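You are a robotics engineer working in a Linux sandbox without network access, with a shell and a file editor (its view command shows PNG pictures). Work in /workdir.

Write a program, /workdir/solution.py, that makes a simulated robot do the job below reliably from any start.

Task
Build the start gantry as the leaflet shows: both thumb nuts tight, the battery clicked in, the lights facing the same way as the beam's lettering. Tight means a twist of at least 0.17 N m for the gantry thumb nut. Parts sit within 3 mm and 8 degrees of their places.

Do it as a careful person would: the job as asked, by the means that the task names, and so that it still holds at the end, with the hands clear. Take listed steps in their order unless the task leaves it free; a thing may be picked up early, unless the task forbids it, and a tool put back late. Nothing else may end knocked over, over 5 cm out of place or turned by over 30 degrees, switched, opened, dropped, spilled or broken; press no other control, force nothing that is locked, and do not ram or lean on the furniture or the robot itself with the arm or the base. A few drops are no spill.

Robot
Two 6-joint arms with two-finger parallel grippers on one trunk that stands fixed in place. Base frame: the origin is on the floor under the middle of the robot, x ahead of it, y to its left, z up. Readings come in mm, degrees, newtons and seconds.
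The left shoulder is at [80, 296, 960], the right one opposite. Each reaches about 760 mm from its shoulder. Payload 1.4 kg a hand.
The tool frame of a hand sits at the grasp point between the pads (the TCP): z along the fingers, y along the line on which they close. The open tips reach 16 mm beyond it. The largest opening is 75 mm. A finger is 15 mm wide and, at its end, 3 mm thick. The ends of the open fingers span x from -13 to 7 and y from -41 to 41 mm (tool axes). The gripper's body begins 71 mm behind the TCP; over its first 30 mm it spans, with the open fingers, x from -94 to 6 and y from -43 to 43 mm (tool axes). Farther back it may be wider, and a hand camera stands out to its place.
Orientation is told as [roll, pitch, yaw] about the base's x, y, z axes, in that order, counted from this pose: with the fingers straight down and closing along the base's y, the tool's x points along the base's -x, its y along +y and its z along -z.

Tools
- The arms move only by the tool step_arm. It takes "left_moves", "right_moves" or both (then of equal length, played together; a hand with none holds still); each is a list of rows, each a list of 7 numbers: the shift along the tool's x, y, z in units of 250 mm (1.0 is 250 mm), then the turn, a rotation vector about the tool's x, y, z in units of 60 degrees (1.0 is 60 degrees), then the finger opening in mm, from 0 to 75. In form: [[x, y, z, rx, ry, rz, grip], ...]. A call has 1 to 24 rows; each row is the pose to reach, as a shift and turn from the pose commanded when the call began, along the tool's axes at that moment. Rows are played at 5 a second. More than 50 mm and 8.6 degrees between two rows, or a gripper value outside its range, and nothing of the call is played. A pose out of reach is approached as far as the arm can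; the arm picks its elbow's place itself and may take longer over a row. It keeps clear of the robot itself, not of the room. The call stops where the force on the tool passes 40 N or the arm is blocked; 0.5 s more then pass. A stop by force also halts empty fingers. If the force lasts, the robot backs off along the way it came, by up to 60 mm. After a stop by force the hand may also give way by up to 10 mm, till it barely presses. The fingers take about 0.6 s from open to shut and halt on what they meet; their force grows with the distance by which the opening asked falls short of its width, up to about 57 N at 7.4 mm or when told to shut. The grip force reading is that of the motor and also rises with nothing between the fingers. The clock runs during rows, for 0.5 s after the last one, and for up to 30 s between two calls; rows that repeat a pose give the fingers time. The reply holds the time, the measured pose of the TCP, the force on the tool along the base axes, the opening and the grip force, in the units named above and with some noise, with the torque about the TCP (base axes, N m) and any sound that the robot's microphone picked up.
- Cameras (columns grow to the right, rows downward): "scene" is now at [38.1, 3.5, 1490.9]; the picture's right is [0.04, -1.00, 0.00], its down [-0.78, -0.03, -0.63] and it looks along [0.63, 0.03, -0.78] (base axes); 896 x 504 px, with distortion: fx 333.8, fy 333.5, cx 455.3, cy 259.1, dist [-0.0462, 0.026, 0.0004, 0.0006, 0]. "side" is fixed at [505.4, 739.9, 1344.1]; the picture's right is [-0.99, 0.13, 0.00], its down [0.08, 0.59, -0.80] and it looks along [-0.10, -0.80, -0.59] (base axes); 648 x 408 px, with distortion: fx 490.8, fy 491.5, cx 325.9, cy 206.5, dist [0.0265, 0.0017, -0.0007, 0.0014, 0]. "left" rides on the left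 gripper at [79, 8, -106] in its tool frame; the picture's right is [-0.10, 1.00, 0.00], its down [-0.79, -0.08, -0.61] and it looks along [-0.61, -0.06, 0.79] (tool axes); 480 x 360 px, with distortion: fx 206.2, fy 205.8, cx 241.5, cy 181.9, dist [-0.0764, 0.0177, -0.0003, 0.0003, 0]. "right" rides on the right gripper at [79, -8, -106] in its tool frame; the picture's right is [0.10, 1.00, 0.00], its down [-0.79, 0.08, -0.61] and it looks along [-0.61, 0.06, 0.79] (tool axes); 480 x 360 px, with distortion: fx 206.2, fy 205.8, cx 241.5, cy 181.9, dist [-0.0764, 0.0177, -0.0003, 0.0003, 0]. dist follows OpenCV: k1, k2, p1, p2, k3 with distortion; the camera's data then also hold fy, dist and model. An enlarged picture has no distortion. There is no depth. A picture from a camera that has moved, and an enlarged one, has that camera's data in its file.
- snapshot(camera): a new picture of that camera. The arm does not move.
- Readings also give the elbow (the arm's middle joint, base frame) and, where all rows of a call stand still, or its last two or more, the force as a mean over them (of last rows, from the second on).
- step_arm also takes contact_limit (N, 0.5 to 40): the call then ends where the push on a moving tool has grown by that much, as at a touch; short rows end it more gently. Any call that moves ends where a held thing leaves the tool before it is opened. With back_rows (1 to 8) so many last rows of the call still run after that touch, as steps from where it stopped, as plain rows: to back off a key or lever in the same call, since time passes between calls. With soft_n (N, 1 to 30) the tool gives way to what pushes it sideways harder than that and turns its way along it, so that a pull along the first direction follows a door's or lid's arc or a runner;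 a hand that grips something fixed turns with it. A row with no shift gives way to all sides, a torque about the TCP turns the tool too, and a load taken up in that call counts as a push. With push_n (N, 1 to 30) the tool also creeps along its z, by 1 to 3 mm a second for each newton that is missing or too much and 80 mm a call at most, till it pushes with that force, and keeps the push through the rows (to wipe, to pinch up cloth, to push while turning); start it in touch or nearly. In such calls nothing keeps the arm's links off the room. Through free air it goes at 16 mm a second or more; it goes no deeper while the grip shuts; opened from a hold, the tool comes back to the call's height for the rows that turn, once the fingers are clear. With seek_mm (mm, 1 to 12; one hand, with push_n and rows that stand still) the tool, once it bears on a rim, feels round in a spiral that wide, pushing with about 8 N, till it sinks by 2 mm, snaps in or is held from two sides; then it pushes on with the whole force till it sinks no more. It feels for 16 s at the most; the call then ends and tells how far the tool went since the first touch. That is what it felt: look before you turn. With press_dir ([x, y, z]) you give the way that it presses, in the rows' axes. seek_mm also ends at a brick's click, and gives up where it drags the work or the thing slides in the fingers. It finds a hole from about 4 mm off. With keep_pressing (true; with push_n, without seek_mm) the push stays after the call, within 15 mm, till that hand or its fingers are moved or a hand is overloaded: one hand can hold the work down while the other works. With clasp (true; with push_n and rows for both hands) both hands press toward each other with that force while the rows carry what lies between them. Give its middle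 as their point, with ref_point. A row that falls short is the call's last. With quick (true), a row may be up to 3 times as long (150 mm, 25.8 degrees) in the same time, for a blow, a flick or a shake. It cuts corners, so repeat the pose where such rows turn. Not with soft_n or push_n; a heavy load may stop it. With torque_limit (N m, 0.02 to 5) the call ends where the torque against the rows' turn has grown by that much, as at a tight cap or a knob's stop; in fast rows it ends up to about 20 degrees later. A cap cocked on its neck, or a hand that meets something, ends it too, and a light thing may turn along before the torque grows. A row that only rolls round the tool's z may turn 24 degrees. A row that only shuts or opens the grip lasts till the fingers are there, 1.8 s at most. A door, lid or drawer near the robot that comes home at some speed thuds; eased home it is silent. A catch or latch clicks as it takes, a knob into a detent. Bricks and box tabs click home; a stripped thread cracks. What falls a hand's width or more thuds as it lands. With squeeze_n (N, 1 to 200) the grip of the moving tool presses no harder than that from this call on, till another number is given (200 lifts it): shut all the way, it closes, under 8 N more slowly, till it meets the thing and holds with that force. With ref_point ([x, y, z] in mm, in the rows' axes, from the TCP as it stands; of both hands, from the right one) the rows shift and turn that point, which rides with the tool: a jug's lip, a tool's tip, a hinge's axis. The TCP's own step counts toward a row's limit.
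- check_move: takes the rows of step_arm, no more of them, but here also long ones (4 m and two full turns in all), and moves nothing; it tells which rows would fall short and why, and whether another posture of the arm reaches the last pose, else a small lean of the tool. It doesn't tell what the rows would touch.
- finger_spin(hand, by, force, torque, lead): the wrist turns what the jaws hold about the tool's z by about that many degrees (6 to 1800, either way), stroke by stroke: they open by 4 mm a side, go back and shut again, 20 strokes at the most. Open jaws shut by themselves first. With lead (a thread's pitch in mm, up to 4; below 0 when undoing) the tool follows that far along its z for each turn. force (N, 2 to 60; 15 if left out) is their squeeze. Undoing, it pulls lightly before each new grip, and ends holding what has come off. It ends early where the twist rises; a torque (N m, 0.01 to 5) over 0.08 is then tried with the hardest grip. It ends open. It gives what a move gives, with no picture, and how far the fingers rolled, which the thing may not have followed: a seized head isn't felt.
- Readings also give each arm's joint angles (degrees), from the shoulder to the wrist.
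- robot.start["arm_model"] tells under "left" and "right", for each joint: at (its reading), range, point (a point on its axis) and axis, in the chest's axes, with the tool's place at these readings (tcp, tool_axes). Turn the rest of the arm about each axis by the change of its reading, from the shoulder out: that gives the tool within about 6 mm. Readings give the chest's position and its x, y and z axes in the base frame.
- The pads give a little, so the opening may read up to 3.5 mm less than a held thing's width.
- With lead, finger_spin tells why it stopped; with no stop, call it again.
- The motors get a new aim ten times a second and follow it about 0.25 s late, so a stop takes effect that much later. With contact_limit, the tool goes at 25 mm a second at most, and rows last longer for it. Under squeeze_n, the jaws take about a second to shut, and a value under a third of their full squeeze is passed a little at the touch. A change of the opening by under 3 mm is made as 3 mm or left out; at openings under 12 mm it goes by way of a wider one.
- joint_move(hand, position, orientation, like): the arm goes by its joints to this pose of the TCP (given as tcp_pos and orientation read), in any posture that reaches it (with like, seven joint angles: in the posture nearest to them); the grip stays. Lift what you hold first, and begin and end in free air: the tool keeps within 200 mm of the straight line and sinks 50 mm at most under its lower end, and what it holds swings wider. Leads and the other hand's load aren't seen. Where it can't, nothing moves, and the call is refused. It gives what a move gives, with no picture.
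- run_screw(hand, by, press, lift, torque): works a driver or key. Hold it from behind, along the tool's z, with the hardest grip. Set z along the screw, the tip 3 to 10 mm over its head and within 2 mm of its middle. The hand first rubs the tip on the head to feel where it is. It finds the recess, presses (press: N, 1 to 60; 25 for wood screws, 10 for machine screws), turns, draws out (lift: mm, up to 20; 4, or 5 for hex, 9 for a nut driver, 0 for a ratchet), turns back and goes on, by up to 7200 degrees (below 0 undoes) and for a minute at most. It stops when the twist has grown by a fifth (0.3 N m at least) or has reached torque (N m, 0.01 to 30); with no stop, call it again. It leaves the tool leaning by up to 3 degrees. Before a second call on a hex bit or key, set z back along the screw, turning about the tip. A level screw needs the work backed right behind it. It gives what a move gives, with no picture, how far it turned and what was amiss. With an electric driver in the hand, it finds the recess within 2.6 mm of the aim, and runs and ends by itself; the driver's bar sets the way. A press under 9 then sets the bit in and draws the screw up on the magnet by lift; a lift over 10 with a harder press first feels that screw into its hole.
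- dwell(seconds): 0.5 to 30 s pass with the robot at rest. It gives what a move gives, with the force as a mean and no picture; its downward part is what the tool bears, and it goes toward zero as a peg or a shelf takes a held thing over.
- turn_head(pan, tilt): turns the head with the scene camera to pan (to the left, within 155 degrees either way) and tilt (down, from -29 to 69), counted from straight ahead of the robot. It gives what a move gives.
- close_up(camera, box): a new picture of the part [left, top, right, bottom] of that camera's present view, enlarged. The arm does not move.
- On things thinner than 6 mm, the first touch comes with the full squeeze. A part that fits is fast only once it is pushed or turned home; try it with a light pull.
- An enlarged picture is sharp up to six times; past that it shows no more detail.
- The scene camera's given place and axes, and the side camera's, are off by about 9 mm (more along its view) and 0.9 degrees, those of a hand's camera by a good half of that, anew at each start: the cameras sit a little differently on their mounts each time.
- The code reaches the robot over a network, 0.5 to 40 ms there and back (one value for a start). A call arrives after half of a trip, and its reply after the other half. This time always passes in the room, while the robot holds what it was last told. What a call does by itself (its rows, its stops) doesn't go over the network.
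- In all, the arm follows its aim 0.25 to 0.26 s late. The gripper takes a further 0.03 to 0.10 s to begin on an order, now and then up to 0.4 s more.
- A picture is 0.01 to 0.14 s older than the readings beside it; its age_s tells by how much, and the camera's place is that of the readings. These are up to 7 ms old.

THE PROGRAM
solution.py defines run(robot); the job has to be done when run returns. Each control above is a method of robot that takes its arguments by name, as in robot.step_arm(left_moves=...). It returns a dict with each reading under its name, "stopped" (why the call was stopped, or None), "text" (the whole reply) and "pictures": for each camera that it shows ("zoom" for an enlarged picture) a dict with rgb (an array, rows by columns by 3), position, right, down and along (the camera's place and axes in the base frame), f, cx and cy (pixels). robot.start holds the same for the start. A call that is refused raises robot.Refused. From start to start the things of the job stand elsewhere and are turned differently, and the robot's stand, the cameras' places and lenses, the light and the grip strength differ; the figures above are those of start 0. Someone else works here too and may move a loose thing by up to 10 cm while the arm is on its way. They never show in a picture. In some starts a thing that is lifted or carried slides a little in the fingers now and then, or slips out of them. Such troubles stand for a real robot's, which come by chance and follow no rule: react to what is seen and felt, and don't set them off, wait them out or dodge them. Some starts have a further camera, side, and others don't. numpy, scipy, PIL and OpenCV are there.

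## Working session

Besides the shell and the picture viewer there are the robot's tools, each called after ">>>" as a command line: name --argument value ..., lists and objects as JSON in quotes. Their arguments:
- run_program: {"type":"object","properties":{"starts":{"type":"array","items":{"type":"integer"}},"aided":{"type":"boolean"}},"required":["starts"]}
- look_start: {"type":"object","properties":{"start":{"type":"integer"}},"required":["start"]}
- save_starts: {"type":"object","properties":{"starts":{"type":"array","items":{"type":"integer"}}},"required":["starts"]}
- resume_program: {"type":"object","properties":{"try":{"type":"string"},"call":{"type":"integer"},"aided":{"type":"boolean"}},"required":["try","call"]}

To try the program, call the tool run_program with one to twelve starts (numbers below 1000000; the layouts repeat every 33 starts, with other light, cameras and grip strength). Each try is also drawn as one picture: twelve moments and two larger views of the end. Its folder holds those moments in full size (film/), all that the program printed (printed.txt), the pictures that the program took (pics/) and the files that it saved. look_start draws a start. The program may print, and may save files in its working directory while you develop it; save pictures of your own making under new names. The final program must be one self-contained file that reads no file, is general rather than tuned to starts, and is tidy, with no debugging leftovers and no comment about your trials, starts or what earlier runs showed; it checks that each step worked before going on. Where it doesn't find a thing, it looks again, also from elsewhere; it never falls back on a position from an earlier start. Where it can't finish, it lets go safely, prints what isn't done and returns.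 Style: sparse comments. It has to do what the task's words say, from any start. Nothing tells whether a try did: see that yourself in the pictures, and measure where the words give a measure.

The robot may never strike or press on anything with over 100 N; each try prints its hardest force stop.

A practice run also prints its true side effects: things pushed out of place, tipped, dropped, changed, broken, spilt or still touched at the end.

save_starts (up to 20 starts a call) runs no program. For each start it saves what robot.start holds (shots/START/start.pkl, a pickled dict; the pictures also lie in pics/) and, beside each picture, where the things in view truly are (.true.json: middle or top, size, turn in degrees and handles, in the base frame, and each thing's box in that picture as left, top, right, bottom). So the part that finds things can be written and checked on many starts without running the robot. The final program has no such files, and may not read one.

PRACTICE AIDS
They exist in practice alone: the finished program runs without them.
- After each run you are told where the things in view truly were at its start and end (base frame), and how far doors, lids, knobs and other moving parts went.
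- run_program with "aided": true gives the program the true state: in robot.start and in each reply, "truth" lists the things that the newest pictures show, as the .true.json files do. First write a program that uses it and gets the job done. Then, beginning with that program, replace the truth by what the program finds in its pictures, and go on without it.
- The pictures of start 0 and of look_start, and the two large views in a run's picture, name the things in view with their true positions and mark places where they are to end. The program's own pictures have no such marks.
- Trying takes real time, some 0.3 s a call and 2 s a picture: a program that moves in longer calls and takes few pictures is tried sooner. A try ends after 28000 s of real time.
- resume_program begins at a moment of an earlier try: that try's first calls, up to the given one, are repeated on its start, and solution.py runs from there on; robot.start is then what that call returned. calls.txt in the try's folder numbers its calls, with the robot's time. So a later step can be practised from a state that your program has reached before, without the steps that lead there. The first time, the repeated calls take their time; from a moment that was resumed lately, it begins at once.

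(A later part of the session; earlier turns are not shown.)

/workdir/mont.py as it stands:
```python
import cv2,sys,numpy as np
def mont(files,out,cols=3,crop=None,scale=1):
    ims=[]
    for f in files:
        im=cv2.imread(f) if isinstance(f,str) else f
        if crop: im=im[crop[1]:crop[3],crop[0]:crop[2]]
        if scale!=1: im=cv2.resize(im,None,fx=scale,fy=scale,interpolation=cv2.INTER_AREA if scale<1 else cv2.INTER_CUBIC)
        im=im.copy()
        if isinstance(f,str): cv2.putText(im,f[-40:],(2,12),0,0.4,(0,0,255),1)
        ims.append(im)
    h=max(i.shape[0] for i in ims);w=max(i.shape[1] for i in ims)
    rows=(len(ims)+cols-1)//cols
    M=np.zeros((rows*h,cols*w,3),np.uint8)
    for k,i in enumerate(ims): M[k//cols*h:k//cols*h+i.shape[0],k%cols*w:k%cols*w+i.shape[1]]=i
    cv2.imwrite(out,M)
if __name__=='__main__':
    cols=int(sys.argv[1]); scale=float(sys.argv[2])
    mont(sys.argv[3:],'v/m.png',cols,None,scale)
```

View /workdir/v/m.png

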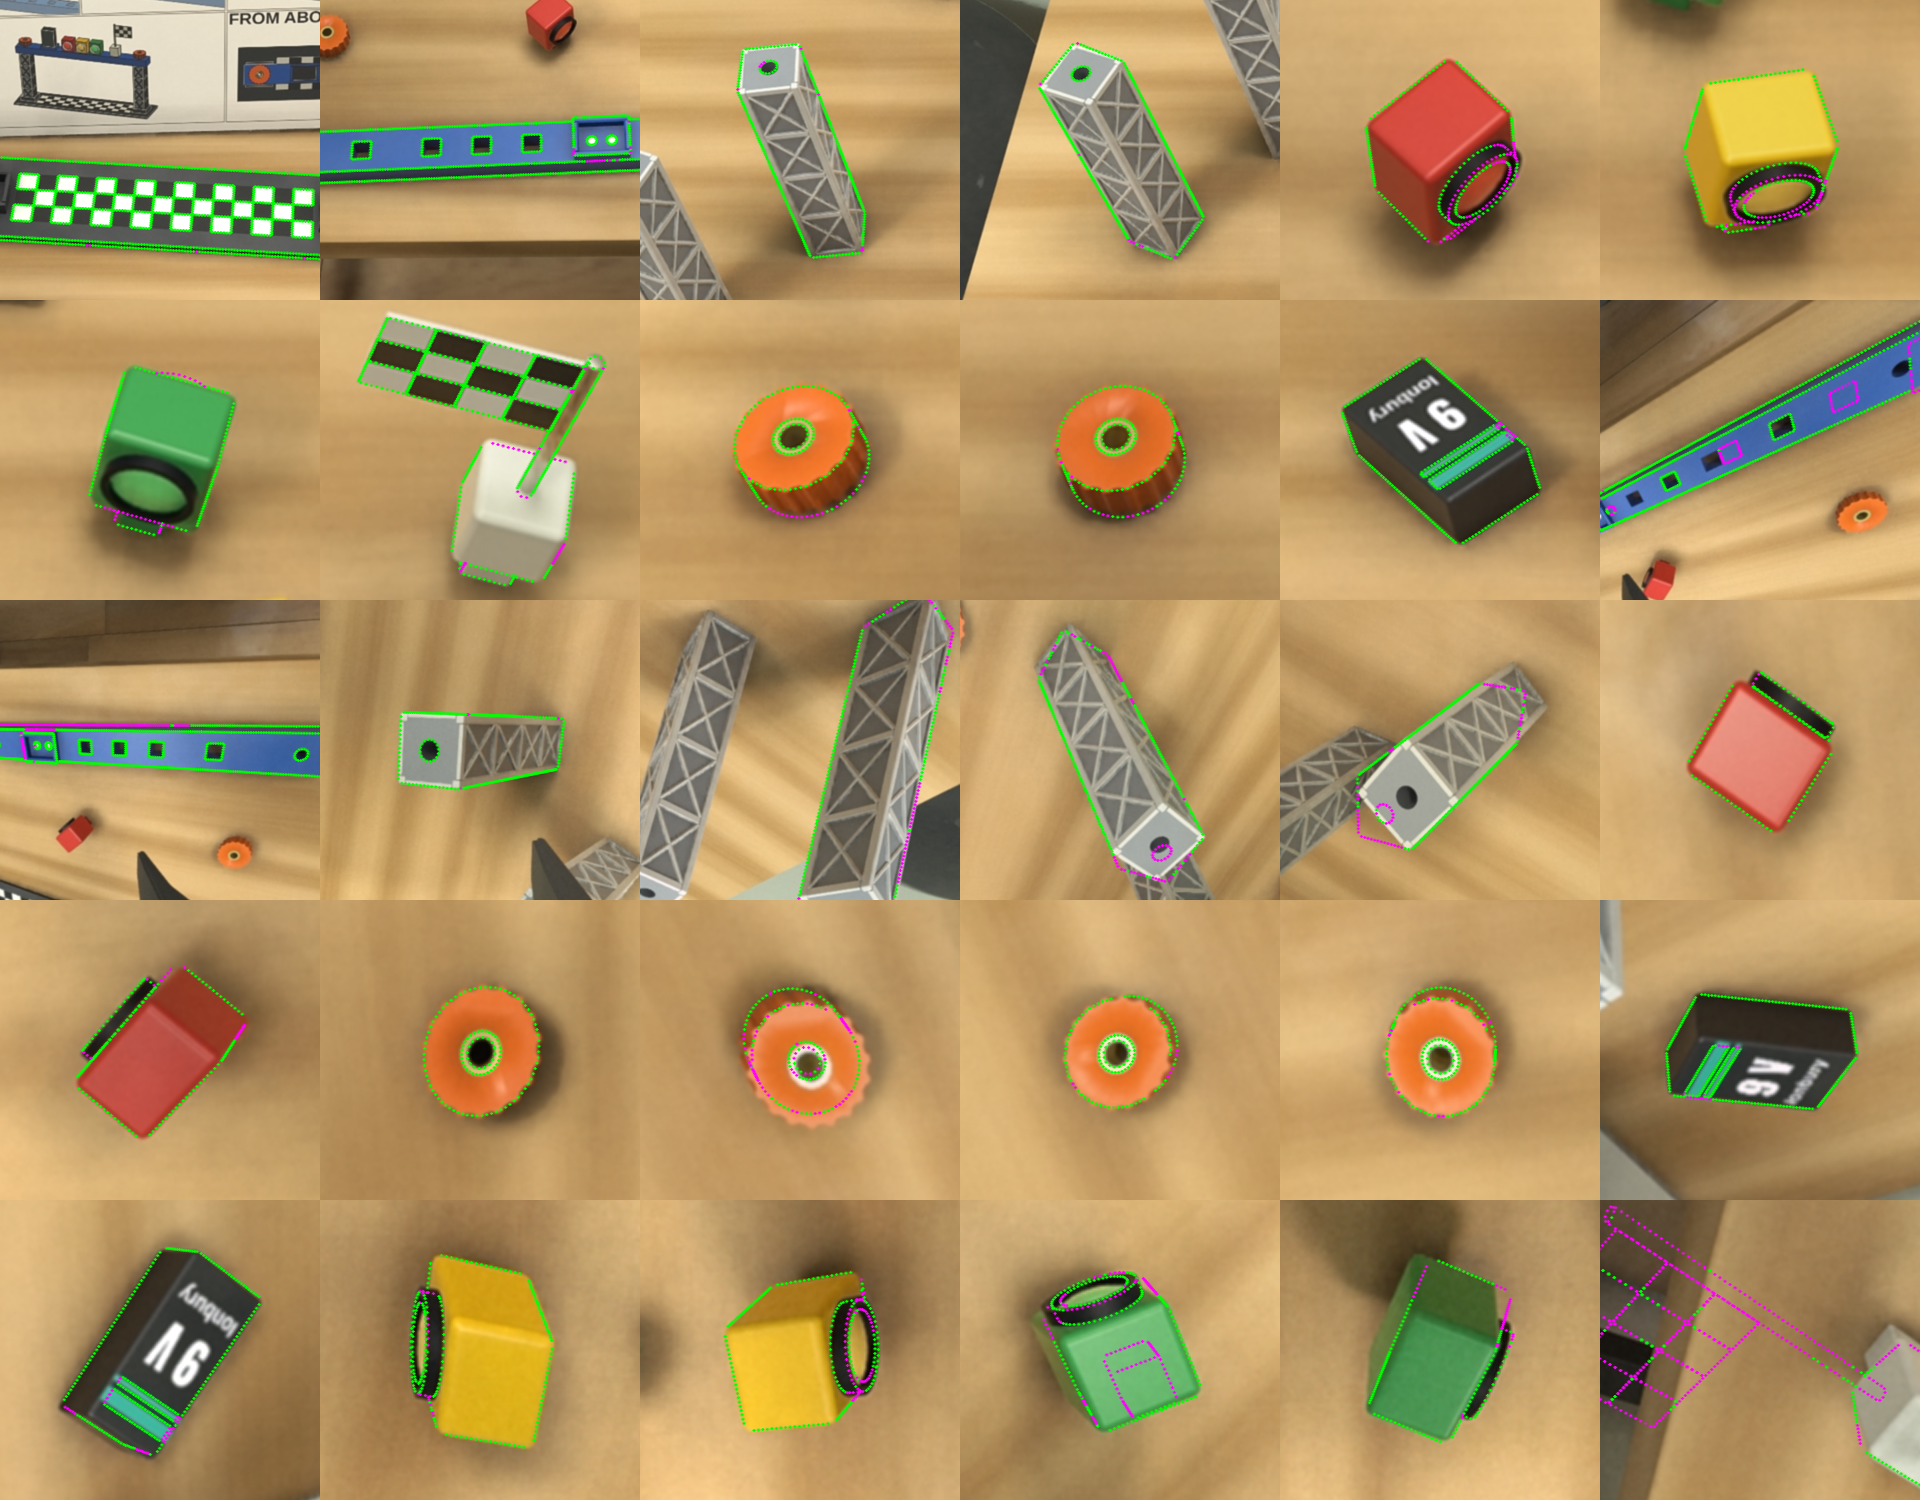

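```bash
cd /workdir; ls; wc -l src/*.py exp/*.py *.py
```

```text
dev.py
dump.py
exp
k0.py
ld.py
mont.py
pics
runs
shots
solution.py
src
start0
t1.py
t2.py
t3.py
t4.py
t5.py
t6.py
t7.py
v
  148 src/a_geom.py
  205 src/b_shapes.py
  215 src/c_vision.py
   26 exp/base.py
   20 exp/e1.py
   22 exp/e2.py
   18 exp/e3.py
   40 exp/e4.py
   45 exp/e5.py
   68 exp/kin.py
   37 dev.py
   11 dump.py
   14 k0.py
   11 ld.py
   18 mont.py
  139 solution.py
   12 t1.py
   12 t2.py
   19 t3.py
   23 t4.py
   18 t5.py
   31 t6.py
   25 t7.py
 1177 total
```

```bash
cd /workdir; cat src/a_geom.py src/b_shapes.py
```

```text
"""Builds the start gantry: finds the parts, plans grasps and regrasps, and fits each part under the hand's camera."""
import itertools
import math

import cv2
import numpy as np
from scipy.spatial.transform import Rotation

RAD = math.pi / 180
TABLE = 740.0
SIDE = {'left': 1, 'right': -1}
EX, EY, EZ = np.eye(3)


# ---------------------------------------------------------------- frames

def unit(v):
    v = np.asarray(v, float)
    return v / (np.linalg.norm(v, axis=-1, keepdims=True) + 1e-12)


def rx(a):
    c, s = math.cos(a), math.sin(a)
    return np.array([[1, 0, 0], [0, c, -s], [0, s, c]])


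def ry(a):
    c, s = math.cos(a), math.sin(a)
    return np.array([[c, 0, s], [0, 1, 0], [-s, 0, c]])


def rz(a):
    c, s = math.cos(a), math.sin(a)
    return np.array([[c, -s, 0], [s, c, 0], [0, 0, 1]])


def tf(p=(0, 0, 0), R=None):
    T = np.eye(4)
    T[:3, 3] = p
    if R is not None:
        T[:3, :3] = R
    return T


def inv(T):
    return tf(-T[:3, :3].T @ T[:3, 3], T[:3, :3].T)


def apply(T, P):
    return np.asarray(P, float) @ T[:3, :3].T + T[:3, 3]


def rotvec(R):
    return Rotation.from_matrix(R[:3, :3]).as_rotvec()


def turn(v):
    return cv2.Rodrigues(np.asarray(v, float))[0]


def nudged(T, d):
    """T shifted by d[:3] and turned about its own origin by d[3:], both in the outer axes."""
    return tf(T[:3, 3] + d[:3], turn(d[3:6]) @ T[:3, :3])


def gap(A, B):
    """The nudge that takes B to A."""
    return np.r_[A[:3, 3] - B[:3, 3], rotvec(A[:3, :3] @ B[:3, :3].T)]


def raised(T, dz):
    return tf((0, 0, dz)) @ T


def heading(T):
    return math.atan2(T[1, 0], T[0, 0])


def read_pose(reply, hand):
    R = Rotation.from_euler('xyz', reply[hand + '_orientation'], degrees=True).as_matrix()
    return tf(reply[hand + '_tcp_pos'], R @ np.diag([-1.0, 1, -1]))


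# ---------------------------------------------------------------- arm kinematics

Q_LOW = np.array([-100, -80, -84, -85, -85, -114]) * RAD
Q_HIGH = np.array([100, 110, 78, 85, 85, 114]) * RAD
WRIST_TO_TOOL = np.array([[0, 0, 1.0], [0, 1, 0], [-1, 0, 0]])
TCP = np.array([166.3, 0, -44])


def shoulder(hand):
    return np.array([60, 300 * SIDE[hand], 960.0])


def links(hand, q):
    """The frames at the six joints and at the tool."""
    R1 = rz(q[0])
    p1 = shoulder(hand)
    R2, p2 = R1 @ ry(q[1]), p1 + 20 * R1[:, 0]
    R3, p3 = R2 @ ry(q[2]), p2 + 264 * R2[:, 2]
    R4, p4 = R3 @ ry(q[3]), p3 + R3 @ (245, 0, 60)
    R5, p5 = R4 @ rz(q[4]), p4 + 74 * R4[:, 0]
    R6 = R5 @ rx(q[5])
    return [tf(p1, R1), tf(p2, R2), tf(p3, R3), tf(p4, R4), tf(p5, R5), tf(p5, R6),
            tf(p5 + R6 @ TCP, R6 @ WRIST_TO_TOOL)]


def fk(hand, q):
    return links(hand, q)[6]


def jacobian(hand, q, point=None):
    L = links(hand, q)
    point = L[6][:3, 3] if point is None else point
    axes = np.array([L[j][:3, a] for j, a in enumerate((2, 1, 1, 1, 2, 0))])
    arms = point - np.array([T[:3, 3] for T in L[:6]])
    return np.vstack([np.cross(axes, arms).T, axes.T])


def ik(hand, T, slack=0.0):
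    """Joint angles for a tool pose, or None; slack narrows the joints' ranges."""
    R = T[:3, :3] @ WRIST_TO_TOOL.T
    w = T[:3, 3] - R @ TCP - shoulder(hand)
    q1 = math.atan2(w[1], w[0])
    M = rz(-q1) @ R
    pitch = math.atan2(-M[2, 0], M[0, 0])
    r = math.hypot(w[0], w[1]) - 20 - 74 * math.cos(pitch)
    z = w[2] + 74 * math.sin(pitch)
    a, b, d = 264, math.hypot(245, 60), math.hypot(r, z)
    if not 40 < d < a + b:
        return None
    q2 = math.atan2(r, z) - math.acos((a * a + d * d - b * b) / (2 * a * d))
    q3 = math.pi - math.acos((a * a + b * b - d * d) / (2 * a * b)) - math.atan2(245, 60)
    q = np.array([q1, q2, q3, pitch - q2 - q3, math.asin(max(-1, min(1, M[1, 0]))), math.atan2(-M[1, 2], M[1, 1])])
    if (q < Q_LOW + slack).any() or (q > Q_HIGH - slack).any() or (slack > 0 and q3 < Q_LOW[2] + 4 * slack):
        return None
    return q


def read_joints(reply, hand):
    """The joint readings, sharpened by the finer reading of the tool's pose."""
    j, s = reply[hand + '_joint angles'], SIDE[hand]
    q = np.array([-s * j[0], j[1], j[3] - 90, j[4], s * (j[5] - 90), -s * j[6]]) * RAD
    w = np.array([10] * 3 + [20 / RAD] * 3)
    A = np.vstack([jacobian(hand, q) * w[:, None], np.eye(6) * 25 / RAD])
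    b = np.r_[gap(read_pose(reply, hand), fk(hand, q)) * w, np.zeros(6)]
    return q + np.linalg.lstsq(A, b, rcond=None)[0]


# ---------------------------------------------------------------- the parts' shapes

ANY, RED, YELLOW, GREEN, ORANGE, BLUE, GREY, DARK, WHITE, TEAL, WOOD = range(11)


def ring(radius, n=24, centre=(0, 0)):
    a = np.arange(n) * 2 * math.pi / n
    return np.c_[np.cos(a), np.sin(a)] * radius + centre


def rectangle(x0, x1, y0, y1):
    return np.array([(x0, y0), (x1, y0), (x1, y1), (x0, y1)], float)


def sides(outline):
    """Start, vector and outward normal of each side of an anticlockwise outline."""
    d = np.roll(outline, -1, 0) - outline
    return outline, d, unit(np.c_[d[:, 1], -d[:, 0]])


def lifted(xy, z):
    xy = np.atleast_2d(xy)
    return np.c_[xy, np.full(len(xy), float(z))]


class Shape:
    """Convex solids and painted marks, sampled along their edges and over their skin."""

    def __init__(self, step, grain):
        self.step, self.grain = step, grain
        self.hulls, self.blocks, self.edges, self.skin = [], [], [], []

    def line(self, F, a, b, n1, n2, out, colour, radius=0.0, crease=True):
        length = np.linalg.norm(b - a)
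        n = max(1, round(length / self.step))
        R = F[:3, :3]
        rest = np.r_[R @ unit(b - a), R @ n1, R @ n2, R @ out, radius, crease, colour, length / n]
        points = apply(F, a + np.outer((np.arange(n) + 0.5) / n, b - a))
        self.edges.append(np.c_[points, np.tile(rest, (n, 1))])

    def patch(self, F, corner, u, v, normal, colour, outline=None):
        nu, nv = (max(1, round(np.linalg.norm(d) / self.grain)) for d in (u, v))
        a, b = (g.reshape(-1, 1) for g in np.meshgrid((np.arange(nu) + 0.5) / nu, (np.arange(nv) + 0.5) / nv))
        P = corner + a * u + b * v
        if outline is not None:
            start, _, out = sides(outline)
            P = P[(P[:, :2] @ out.T <= (start * out).sum(1)).all(1)]
        rest = np.r_[F[:3, :3] @ normal, np.linalg.norm(np.cross(u, v)) / (nu * nv), colour]
        self.skin.append(np.c_[apply(F, P), np.tile(rest, (len(P), 1))])

    def prism(self, outline, z0, z1, colour, F=tf(), radius=0.0, edges=True, block=True):
        start, d, out = sides(outline)
        lo, hi = outline.min(0), outline.max(0)
        normals = np.vstack([lifted(out, 0), EZ, -EZ]) @ F[:3, :3].T
        offsets = np.r_[(start * out).sum(1), z1, -z0] - 0.3 * radius - 0.15
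        self.hulls.append((normals, offsets + normals @ F[:3, 3]))
        if block:
            self.blocks.append((F @ tf(np.r_[(lo + hi) / 2, (z0 + z1) / 2]), np.r_[hi - lo, z1 - z0] / 2))
        for z, n in ((z0, -EZ), (z1, EZ)):
            self.patch(F, np.r_[lo, z], (hi - lo)[0] * EX, (hi - lo)[1] * EY, n, colour, outline)
        core = outline - radius * (out + np.roll(out, 1, 0))
        out = lifted(out, 0)
        for i, (a, b) in enumerate(zip(core, np.roll(core, -1, 0))):
            self.patch(F, np.r_[start[i], z0], np.r_[d[i], 0], (z1 - z0) * EZ, out[i], colour)
            if edges:
                low, high, sharp = z0 + radius, z1 - radius, radius < 0.7
                for z, n in ((low, -EZ), (high, EZ)):
                    self.line(F, np.r_[a, z], np.r_[b, z], out[i], n, out[i] + n, colour, radius, sharp)
                self.line(F, np.r_[a, low], np.r_[a, high], out[i], out[i - 1], out[i] + out[i - 1], colour,
                          radius, sharp and len(outline) == 4)

    def box(self, x0, x1, y0, y1, z0, z1, colour, **more):
        self.prism(rectangle(x0, x1, y0, y1), z0, z1, colour, **more)

    def mark(self, outline, z, colour, F=tf(), edges=True):
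        start, d, out = sides(outline)
        for a, b, n in zip(lifted(start, z), lifted(start + d, z), lifted(out, 0)):
            if edges:
                self.line(F, a, b, EZ, EZ, n, colour)
        for S in self.skin:
            P = apply(inv(F), S[:, :3])
            inside = (P[:, :2] @ out.T <= (start * out).sum(1)).all(1) & (abs(P[:, 2] - z) < 0.5)
            S[inside & (S[:, 3:6] @ F[:3, 2] > 0.9), 7] = colour

    def socket(self, x, half, wall, z0, z1, colour):
        a, b = half
        self.box(x - a - wall, x + a + wall, -b - wall, -b, z0, z1, colour, edges=False)
        self.box(x - a - wall, x + a + wall, b, b + wall, z0, z1, colour, edges=False)
        self.box(x - a - wall, x - a, -b, b, z0, z1, colour, edges=False)
        self.box(x + a, x + a + wall, -b, b, z0, z1, colour, edges=False)

    def done(self):
        self.edges, self.skin = np.vstack(self.edges), np.vstack(self.skin)
        self.normals = np.vstack([n for n, _ in self.hulls])
        self.offsets = np.concatenate([d for _, d in self.hulls])
        self.firsts = np.cumsum([0] + [len(d) for _, d in self.hulls[:-1]])
        self.corners = np.vstack([apply(T, half * CUBE) for T, half in self.blocks])
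        self.centre = (self.corners.min(0) + self.corners.max(0)) / 2
        self.reach = np.linalg.norm(self.corners - self.centre, axis=1).max()
        return self

    def hides(self, points, eye):
        """Which of the points this shape hides from the eye; both are given in its frame."""
        if not len(points):
            return np.zeros(0, bool)
        height = points @ self.normals.T - self.offsets
        rate = (eye - points) @ self.normals.T
        t = -height / np.where(abs(rate) < 1e-9, 1e-9, rate)
        enter = np.maximum.reduceat(np.where(rate < 0, t, 0), self.firsts, axis=1)
        leave = np.minimum.reduceat(np.where(rate >= 0, t, 1), self.firsts, axis=1)
        return (np.maximum(enter, 0) < np.minimum(leave, 1)).any(1)


CUBE = np.array(list(itertools.product((-1, 1), repeat=3)), float)
FRONT = tf(R=rx(90 * RAD))
ROD_X, ROD_TOP, PLATE, TOWER, BEAM = 125.0, D('rodtop', 159.0), D('plate', 5.0), 120.0, D('beam', 16.0)
LIGHT_X = {'red': -30.0, 'yellow': 0.0, 'green': 30.0}
FLAG_X, BATTERY_X, PEG = D('flagx', 72.0), D('batx', -72.0), 12.0


def base_shape():
    s = Shape(2.0, 4.7)
    s.box(-150, 150, -35, 35, 0, D('plate', 5.0), DARK, radius=D('plater', 0.6))
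    q = D('sq', 14.0)
    for i, j in itertools.product(range(-7, 8), range(-1, 2)):
        if (i + j) % 2 == 0:
            s.mark(rectangle(-q / 2, q / 2, -q / 2, q / 2) + (q * i, D('sqy', 14.0) * j), D('plate', 5.0) + D('decal', 0.1), WHITE)
    for x in (-D('rodx', ROD_X), D('rodx', ROD_X)):
        s.socket(x, (13, 13), 3, PLATE, PLATE + 8, DARK)
        s.prism(ring(D('rodr', 3.0), 12, (x, 0)), PLATE, D('rodtop', 159.0) - D('cham', 1.0), ANY)
        s.mark(ring(D('tipr', 2.2), 12, (x, 0)), D('rodtop', 159.0), ANY)
    return s.done()


def beam_shape():
    s = Shape(1.5, 4.0)
    t = D('beam', 16.0)
    s.box(-D('beaml', 143), D('beaml', 143), -D('beamw', 13), D('beamw', 13), 0, t, BLUE, radius=D('beamr', 0.01))
    for F, z in ((tf(), t), (tf(R=rx(math.pi)), 0)):
        for x in (-D('holex', ROD_X), D('holex', ROD_X)):
            s.mark(ring(D('holer', 3.7), 16, (x, 0)), z, ANY, F)
        h = D('sqhole', 5.6)
        for x in (-D('lightx', 30), 0, D('lightx', 30), D('flagx', 72.0)):
            s.mark(rectangle(x - h, x + h, -h, h), z, ANY, F)
    bx = D('batx', -72.0)
    s.socket(bx, (13.7, 9.2), 3, t, t + 7, BLUE)
    s.mark(rectangle(bx - D('sockl', 16.7), bx + D('sockl', 16.7), -D('sockw', 12.2), D('sockw', 12.2)), t + D('sockh', 7), BLUE)
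    for x in (-D('studx', 6), D('studx', 6)):
        s.mark(ring(D('studr', 3), 12, (bx + x, 0)), t + D('studz', 0.3), WHITE)
    s.mark(rectangle(-38, 38, 3, 13), 13, ANY, FRONT, edges=False)
    return s.done()


def tower_shape():
    s = Shape(1.5, 4.0)
    w = D('towerw', 12.0)
    s.box(-w, w, -w, w, D('tower0', 0), D('tower1', TOWER), GREY, radius=D('towerr', 0.71))
    for F, z in ((tf(), TOWER), (tf(R=rx(math.pi)), 0)):
        s.mark(ring(D('bore', 3.7), 16), z, ANY, F)
    return s.done()


def nut_shape():
    s = Shape(1.0, 2.0)
    s.prism(ring(D('nutr', 12.2), 36), D('nut0', 0), D('nut1', 12.5), ORANGE)
    s.mark(ring(D('insr', 4.2), 16), D('insz', 13), ANY)
    s.mark(ring(D('nutbore', 3.0), 16), D('insz', 13), ANY)
    return s.done()


def battery_shape():
    s = Shape(1.0, 2.0)
    s.box(-D('batw', 13), D('batw', 13), -D('batt', 8.5), D('batt', 8.5), 0, D('batl', 46), DARK, radius=D('batr', 1.0))
    w = D('labw', 11.5)
    s.mark(rectangle(-w, w, D('s0', 37.5), D('s1', 42)), D('batt', 8.5), TEAL, FRONT)
    s.mark(rectangle(-w, w, D('s2', 34), D('s3', 36)), D('batt', 8.5), TEAL, FRONT)
    s.mark(rectangle(-9, 9, 7, 29), 8.5, ANY, FRONT, edges=False)
    return s.done()


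def light_shape(colour):
    s = Shape(1.0, 2.0)
    p = D('peg', 5.0)
    s.box(-p, p, -p, p, 0, PEG, colour, radius=D('pegr', 0.5))
    s.box(-D('lw', 12), D('lw', 12), -D('ld', 10), D('ld', 10), D('l0', PEG), D('l1', 40), colour, radius=D('lr', 1.5))
    s.prism(ring(D('ringr', 9.5), 24, (0, D('ringz', 27))), D('ld', 10), D('ringd', 13), DARK, FRONT)
    s.mark(ring(D('ringi', 7.5), 24, (0, D('ringz', 27))), D('ringd', 13), ANY, FRONT)
    return s.done()


def flag_shape():
    s = Shape(1.0, 2.0)
    p = D('peg', 5.0)
    s.box(-p, p, -p, p, 0, PEG, WHITE, radius=D('pegr', 0.5))
    s.box(-D('fw', 9), D('fw', 9), -D('fw', 9), D('fw', 9), D('f0', PEG), D('f1', 32), WHITE, radius=D('fr', 1.5))
    s.prism(ring(D('poler', 1.5), 8), 32, D('pole1', 88), ANY)
    x0, x1, z0, z1 = D('cx0', 1.5), D('cx1', 37.5), D('cz0', 59), D('cz1', 86)
    s.box(x0, x1, -0.4, 0.4, z0, z1, WHITE, edges=False)
    for F, sign in ((FRONT, 1), (tf(R=rz(math.pi)) @ FRONT, -1)):
        for i, j in itertools.product(range(4), range(3)):
            a, b = sorted(sign * (x0 + (x1 - x0) * k / 4) for k in (i, i + 1))
            s.mark(rectangle(a, b, z0 + (z1 - z0) * j / 3, z0 + (z1 - z0) * (j + 1) / 3), 0.4, ANY, F)
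    return s.done()
```

```bash
cd /workdir; cat src/c_vision.py dev.py ld.py t7.py
```

```text
# ---------------------------------------------------------------- pictures

def soft(x):
    return 1 / (1 + np.exp(-np.clip(x, -20, 20)))


class View:
    """An undistorted picture with its camera; `pose` has the picture's right, down and along as its axes."""

    def __init__(self, picture, pose, wood):
        self.pose, self.f = pose, picture['f']
        self.middle = np.array([picture['cx'], picture['cy']])
        image = cv2.GaussianBlur(picture['rgb'].astype(np.float32) + 5, (0, 0), 0.7)
        self.size = np.array(image.shape[1::-1])
        some = image[::4, ::4].reshape(-1, 3)
        u, v = np.log(some[:, 0] / some[:, 1]), np.log(some[:, 2] / some[:, 1])
        woody = (u > 0.07) & (u < 0.4) & (v < -0.3) & (v > -0.62) & (some[:, 1] > 90)
        self.wood = np.median(some[woody], axis=0) if woody.mean() > 0.2 else np.asarray(wood)
        self.image = image * (np.array([200, 162, 106]) / self.wood).astype(np.float32)
        self.tone = np.sqrt(self.image)
        self.maps = {}

    def colour(self, kind):
        """How much each pixel looks like that colour, from 0 to 1."""
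        if kind not in self.maps:
            r, g, b = cv2.split(self.image)
            u, v, light = np.log(r / g), np.log(b / g), np.maximum(r, g)
            plain = soft((0.36 - (u - v)) / 0.04) * soft((0.3 - np.hypot(u, v + 0.08)) / 0.04)
            self.maps[kind] = {
                ANY: lambda: np.full_like(r, 0.5),
                RED: lambda: soft((u - 0.75) / 0.08) * soft((v + 0.36) / 0.06),
                ORANGE: lambda: soft((u - 0.5) / 0.04) * soft((-0.42 - v) / 0.06),
                YELLOW: lambda: soft((0.46 - u) / 0.04) * soft((u + 0.05) / 0.04) * soft((-0.92 - v) / 0.07),
                GREEN: lambda: soft((-0.35 - u) / 0.07) * soft((-0.24 - v) / 0.05),
                TEAL: lambda: soft((-0.4 - u) / 0.07) * soft((v + 0.28) / 0.05) * soft((0.12 - v) / 0.05),
                BLUE: lambda: soft((v - 0.16) / 0.04) * soft((v - u - 0.25) / 0.05),
                GREY: lambda: plain * soft((light - 62) / 8),
                WHITE: lambda: soft((0.46 - (u - v)) / 0.04) * soft((u + 0.2) / 0.04) * soft((light - 105) / 12),
                DARK: lambda: soft((62 - light) / 6 + plain * 6) * soft((0.65 - np.hypot(u, v)) / 0.08),
                WOOD: lambda: soft((u - v - 0.42) / 0.04) * soft((0.42 - u) / 0.03) * soft((u - 0.05) / 0.03)
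                * soft((v + 0.88) / 0.05) * soft((light - 60) / 8),
            }[kind]().astype(np.float32)
        return self.maps[kind]

    def project(self, points):
        c = (np.atleast_2d(points) - self.pose[:3, 3]) @ self.pose[:3, :3]
        depth = np.maximum(c[:, 2], 1.0)
        return c[:, :2] / depth[:, None] * self.f + self.middle, depth

    def holds(self, uv, margin=2):
        return ((uv > margin) & (uv < self.size - 1 - margin)).all(-1)

    def ray(self, uv):
        return unit(lifted((np.atleast_2d(uv) - self.middle) / self.f, 1) @ self.pose[:3, :3].T)

    def on_plane(self, uv, z):
        d = self.ray(uv)
        return self.pose[:3, 3] + d * ((z - self.pose[2, 3]) / d[:, 2:])

    def hidden(self, points, blockers):
        out = np.zeros(len(points), bool)
        for shape, T in blockers:
            back = inv(T)
            out |= shape.hides(apply(back, points), apply(back, self.pose[:3, 3]))
        return out


def sample(image, uv):
    return cv2.remap(image, uv.astype(np.float32), None, cv2.INTER_LINEAR, borderMode=cv2.BORDER_REPLICATE)


def seen_skin(view, shape, T, blockers=(), every=1):
    """Pixel, area facing the camera and colour of each skin sample in sight."""
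    S, eye = shape.skin[::every], apply(inv(T), view.pose[:3, 3])
    facing = (unit(eye - S[:, :3]) * S[:, 3:6]).sum(1)
    keep = (facing > 0.05) & (S[:, 7] != ANY)
    S, facing = S[keep], facing[keep]
    keep = ~shape.hides(S[:, :3], eye)
    P = apply(T, S[:, :3])
    keep[keep] = ~view.hidden(P[keep], blockers)
    return view.project(P[keep])[0], (S[:, 6] * facing)[keep] * every, S[keep, 7].astype(int)


def match(view, shape, T, shifts=np.zeros((1, 2)), blockers=(), every=1):
    """For each shift in pixels: the area that has its expected colour, less the area that has not."""
    uv, area, kind = seen_skin(view, shape, T, blockers, every)
    score, seen = np.zeros(len(shifts)), 1e-6
    for k in np.unique(kind):
        at = uv[kind == k][None] + shifts[:, None]
        score += ((2 * sample(view.colour(k), at) - 1) * view.holds(at)) @ area[kind == k]
        seen += area[kind == k] @ view.holds(uv[kind == k])
    return score, seen


def seen_edges(view, shape, T, blockers, span):
    """The model's edge samples in sight, each with the picture's edges found within `span` mm across it."""
    E, eye = shape.edges, apply(inv(T), view.pose[:3, 3])
    sight = unit(eye - E[:, :3])
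    f1, f2 = (sight * E[:, 6:9]).sum(1), (sight * E[:, 9:12]).sum(1)
    painted = (E[:, 6:9] * E[:, 9:12]).sum(1) > 0.999
    outline = f1 * f2 < 0
    keep = outline | ((np.minimum(f1, f2) > 0.12) & (E[:, 16] > 0))
    E, sight, border = E[keep], sight[keep], (outline | painted)[keep]
    across = np.cross(E[:, 3:6], sight)
    slant = np.linalg.norm(across, axis=1)
    across = unit(across) * np.sign((across * E[:, 12:15]).sum(1))[:, None]
    P = E[:, :3] + E[:, 15:16] * np.where(border[:, None], across, unit(E[:, 12:15]))
    W, across = apply(T, P), across @ T[:3, :3].T
    uv, depth = view.project(W)
    keep = view.holds(uv, 3) & (slant > 0.2)
    keep[keep] = ~shape.hides(P[keep] + 0.3 * sight[keep], eye)
    keep[keep] = ~view.hidden(W[keep], blockers)
    if keep.sum() < 6:
        return None
    E, P, W, uv, depth, across, border, slant = (a[keep] for a in (E, P, W, uv, depth, across, border, slant))
    along = view.project(W + 0.1 * E[:, 3:6] @ T[:3, :3].T)[0] - uv
    normal = unit(np.c_[along[:, 1], -along[:, 0]])
    normal *= np.sign(((view.project(W + 0.1 * across)[0] - uv) * normal).sum(1))[:, None]
    scale = view.f / depth
    half = int(max(4, span * np.median(scale) + 3))
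    steps = np.arange(-half, half + 1.0)
    at = uv[:, None] + steps[None, :, None] * normal[:, None]
    along = unit(along)[:, None]
    tone = sum(sample(view.tone, at + k * along) for k in (-1.2, 0, 1.2)) / 3
    slope = np.linalg.norm(tone[:, 2:] - tone[:, :-2], axis=2) * view.holds(at[:, 1:-1], 1)
    before, here, after = slope[:, :-2], slope[:, 1:-1], slope[:, 2:]
    strength = np.where((here > before) & (here >= after), here ** 2 / (here ** 2 + 0.9 ** 2), 0)
    offset = steps[2:-2] + 0.5 * (before - after) / np.minimum(before - 2 * here + after, -1e-6) * (strength > 0)
    kind = E[:, 17].astype(int)
    for k in np.unique(kind[kind != ANY]):
        rows = kind == k
        like = sample(view.colour(k), at[rows])
        inner, outer = like[:, :-4], like[:, 4:]
        strength[rows] *= (0.1 + 0.9 * inner) * np.where(border[rows, None], 1 - 0.7 * outer, 0.2 + 0.8 * outer)
    best = np.argsort(-strength, axis=1)[:, :6]
    return dict(P=P, uv=uv, normal=normal, scale=scale, weight=np.minimum(E[:, 18] * slant * scale / 6, 1),
                offset=np.take_along_axis(offset, best, 1), strength=np.take_along_axis(strength, best, 1))


def edge_terms(view, e, T, width):
    """Residuals in mm, their derivatives by a nudge of T, their weights, and how well each sample is backed."""
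    W = apply(T, e['P'])
    uv, depth = view.project(W)
    miss = e['offset'] - ((uv - e['uv']) * e['normal']).sum(1)[:, None]
    sigma = np.maximum(width * e['scale'], 0.7)[:, None]
    share = e['strength'] * np.exp(-0.5 * (miss / sigma) ** 2)
    total = share.sum(1)
    residual = (share * miss).sum(1) / (total + 1e-9) / e['scale']
    slope = np.c_[e['normal'], -((uv - view.middle) * e['normal']).sum(1) / view.f] @ view.pose[:3, :3].T
    J = np.c_[slope, np.cross(W - T[:3, 3], slope)]
    backing = total / (total + 0.1)
    noise = 0.25 ** 2 + (0.8 / e['scale']) ** 2 + 0.3 * width ** 2
    return residual, J, e['weight'] * backing / noise, backing


def spread(shift, angle):
    """The information of a belief with these standard errors, in mm and degrees."""
    return np.diag(1 / np.r_[np.broadcast_to(shift, 3), np.broadcast_to(angle, 3) * RAD] ** 2)


def fit(views, shape, T, belief, blockers=(), widths=(1.6, 0.8, 0.4, 0.2), expected=None):
    """Moves T till the shape's edges lie on the pictures'. Returns the pose, its information and the backed share."""
    expected = T if expected is None else expected
    H, backed = np.zeros((6, 6)), 0.0
    for width in widths:
        found = [(v, seen_edges(v, shape, T, blockers, 2.5 * width)) for v in views]
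        found = [(v, e) for v, e in found if e is not None]
        if not found:
            return T, np.zeros((6, 6)), 0.0
        for _ in range(5):
            r, J, w, backing = (np.concatenate(a) for a in zip(*(edge_terms(v, e, T, width) for v, e in found)))
            H = (J.T * w) @ J
            T = nudged(T, np.linalg.solve(H + belief, (J.T * w) @ r + belief @ gap(expected, T)))
        backed = np.average(backing, weights=np.concatenate([e['weight'] for _, e in found]))
    return T, H, backed


def slide(view, shape, T, span, blockers=(), level=False):
    """Shifts T across the view, or over the table, to where its colours match best."""
    for reach, n in ((span, 8), (span / 6, 3)):
        centre = apply(T, shape.centre)
        a, b = (EX, EY) if level else view.pose[:3, :2].T
        grid = np.array([i * a + j * b for i in range(-n, n + 1) for j in range(-n, n + 1)]) * reach / n
        score, _ = match(view, shape, T, view.project(centre + grid)[0] - view.project(centre)[0], blockers)
        T = tf(grid[np.argmax(score - 0.2 * np.linalg.norm(grid, axis=1))]) @ T
    return T


def resting(shape, R, xy):
    """The pose of a shape that lies on the table, turned by R, with its middle over xy."""
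    low = (shape.corners @ R.T)[:, 2].min()
    return tf(np.r_[np.asarray(xy)[:2] - (R @ shape.centre)[:2], TABLE - low], R)


def guesses(view, shape, rests, pixel, span, blockers=(), keep=6):
    """The resting poses round a pixel whose colours match best; `rests` pairs a tilt with the turn that repeats it."""
    found = []
    every = max(1, len(shape.skin) // 700) | 1
    grid = np.array([(i, j, 0) for i in range(-7, 8) for j in range(-7, 8)]) * span / 7
    for R, period in rests:
        height = apply(resting(shape, R, (0, 0)), shape.centre)[2]
        centre = view.on_plane(pixel, height)[0]
        shifts = view.project(centre + grid)[0] - view.project(centre)[0]
        for yaw in np.linspace(0, period * RAD, math.ceil(period / min(15, 330 / shape.reach)), endpoint=False):
            T = resting(shape, rz(yaw) @ R, centre)
            score, _ = match(view, shape, T, shifts, blockers, every)
            found.append((score.max(), tf(grid[score.argmax()]) @ T))
    found.sort(key=lambda f: -f[0])
    best = []
    for _, T in found:
        if len(best) < keep and all(np.linalg.norm(gap(T, B)[3:]) > 20 * RAD for B in best):
            best.append(T)
    return best
import pickle,glob,os,sys,json,time
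DIM={}
def D(n,v): return DIM.setdefault(n,v)
for f in sorted(glob.glob('/workdir/src/*.py')): exec(compile(open(f).read(),f,'exec'))
from ld import load
from mont import mont
np.set_printoptions(precision=2,suppress=True,linewidth=200)
def campose(c):
    U,_,V=np.linalg.svd(np.array([c['right'],c['down'],c['along']]).T);return tf(c['position'],U@V)
def mkview(r,pose=None):
    c=dict(r['cam']);c['rgb']=cv2.imread(r['file'])[...,::-1].copy()
    if 'dist' in c:
        K=np.array([[c['f'],0,c['cx']],[0,c['fy'],c['cy']],[0,0,1]]);K2=K.copy();K2[1,1]=c['f'];c['rgb']=cv2.undistort(c['rgb'],K,np.array(c['dist'],float),None,K2)
    return View(c,campose(c) if pose is None else pose,(195,158,104))
def draw(view,items,up=1,blockers=(),crop=None):
    im=np.clip(view.image[...,::-1],0,255).astype(np.uint8).copy()
    if up!=1: im=cv2.resize(im,None,fx=up,fy=up,interpolation=cv2.INTER_CUBIC)
    al=[]
    for shape,T in items:
        e=seen_edges(view,shape,T,blockers,.5)
        if e is None: continue
        b=edge_terms(view,e,T,.2)[3]
        for (u,v),k in zip((e['uv']+.5)*up-.5,b): cv2.circle(im,(int(u*16),int(v*16)),14,(0,255,0) if k>.5 else (255,0,255),-1,cv2.LINE_AA,4)
        al.append(e['uv']*up)
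    if crop and al:
        al=np.vstack(al);c=(al.min(0)+al.max(0))/2;x=int(np.clip(c[0]-crop[0]/2,0,max(0,im.shape[1]-crop[0])));y=int(np.clip(c[1]-crop[1]/2,0,max(0,im.shape[0]-crop[1])));im=im[y:y+crop[1],x:x+crop[0]]
    return im
def shapes():
    return {'gantry base':base_shape(),'gantry beam':beam_shape(),'truss tower':tower_shape(),'gantry thumb nut':nut_shape(),'block battery':battery_shape(),'red start light':light_shape(RED),'yellow start light':light_shape(YELLOW),'green start light':light_shape(GREEN),'chequered flag':flag_shape()}
def nearest_truth(r,th,name):
    v=campose(r['cam']);c=r['cam'];best=None
    for t in th:
        if t['name']==name:
            d=(t['centre']-v[:3,3])@v[:3,:3];e=np.hypot(d[0]/d[2]*c['f']+c['cx']-(448 if c['position'][2]>1400 else 240),d[1]/d[2]*c['f']+c['cy']-(252 if c['position'][2]>1400 else 180))
            if best is None or e<best[0]: best=(e,t)
    return best[1]
SC=np.array([1,1,1,RAD,RAD,RAD])
import pickle,glob,cv2,numpy as np,os
def load(d):
    log=pickle.load(open(d+'/log.pkl','rb'))
    fs=[f for f in sorted(glob.glob(d+'/pics/*.png'),key=lambda f:int(os.path.basename(f).split('_')[0])) if not os.path.basename(f).startswith('000')]
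    k=0;last=None
    for i,(n,a,r) in enumerate(log):
        if 'left_tcp_pos' in r:last=r
        r['last']=last
        if i and r['pics']:
            r['file']=fs[k];k+=1;r['cam']=list(r['pics'].values())[0]
    return log
from dev import *
S=shapes();I=np.eye(3);Q=math.pi/2
def rests(n):
    if 'light' in n: return [(R,360) for R in (I,rx(Q),rx(-Q),ry(Q),ry(-Q),rx(2*Q))]
    if 'flag' in n: return [(R,360) for R in (I,rx(Q),rx(-Q))]
    if 'batt' in n: return [(rx(-Q),360)]
    if 'nut' in n: return [(I,1)]
    if 'tower' in n: return [(I,90)]
    return [(I,180 if 'base' in n else 360)]
out=[];ims=[]
for d in ['runs/008_start0','runs/008_start21']:
    log=load(d);th=[r for n,k,r in log if r.get('truth')and n=='snapshot'][0]['truth']
    for i,(n,k,r) in enumerate(log):
        if r.get('tag') in S:
            t0=time.time();name=r['tag'];s=S[name];v=mkview(r);t=nearest_truth(r,th,name);px=v.project(t['centre'])[0];scene=k['camera']=='scene'
            res=[]
            for T in guesses(v,s,rests(name),px,35 if scene else 45,keep=4):
                T=slide(v,s,T,6,level=True)
                T,H,b=fit([v],s,T,spread(15,1.5 if scene else 4),widths=(3,2,1.6,.8,.4,.2));m,a=match(v,s,T);res.append((m[0]*(1+b),b,m[0]/a,T))
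            res.sort(key=lambda x:-x[0]);_,b,m,T=res[0]
            print(d[-2:],i,k['camera'],name[:14],'b%.2f m%.2f'%(b,m),[int(x[0]) for x in res],apply(T,s.centre)-t['centre'],'%.1fs'%(time.time()-t0))
            out.append((d,i,name,T,b,m));up=1 if 'base' in name or 'beam' in name or 'tower' in name else 2
            ims.append(draw(v,[(s,T)],up,crop=(320,300)))
pickle.dump(out,open('v/fits.pkl','wb'))
mont(ims[:30],'v/m.png',6)
```

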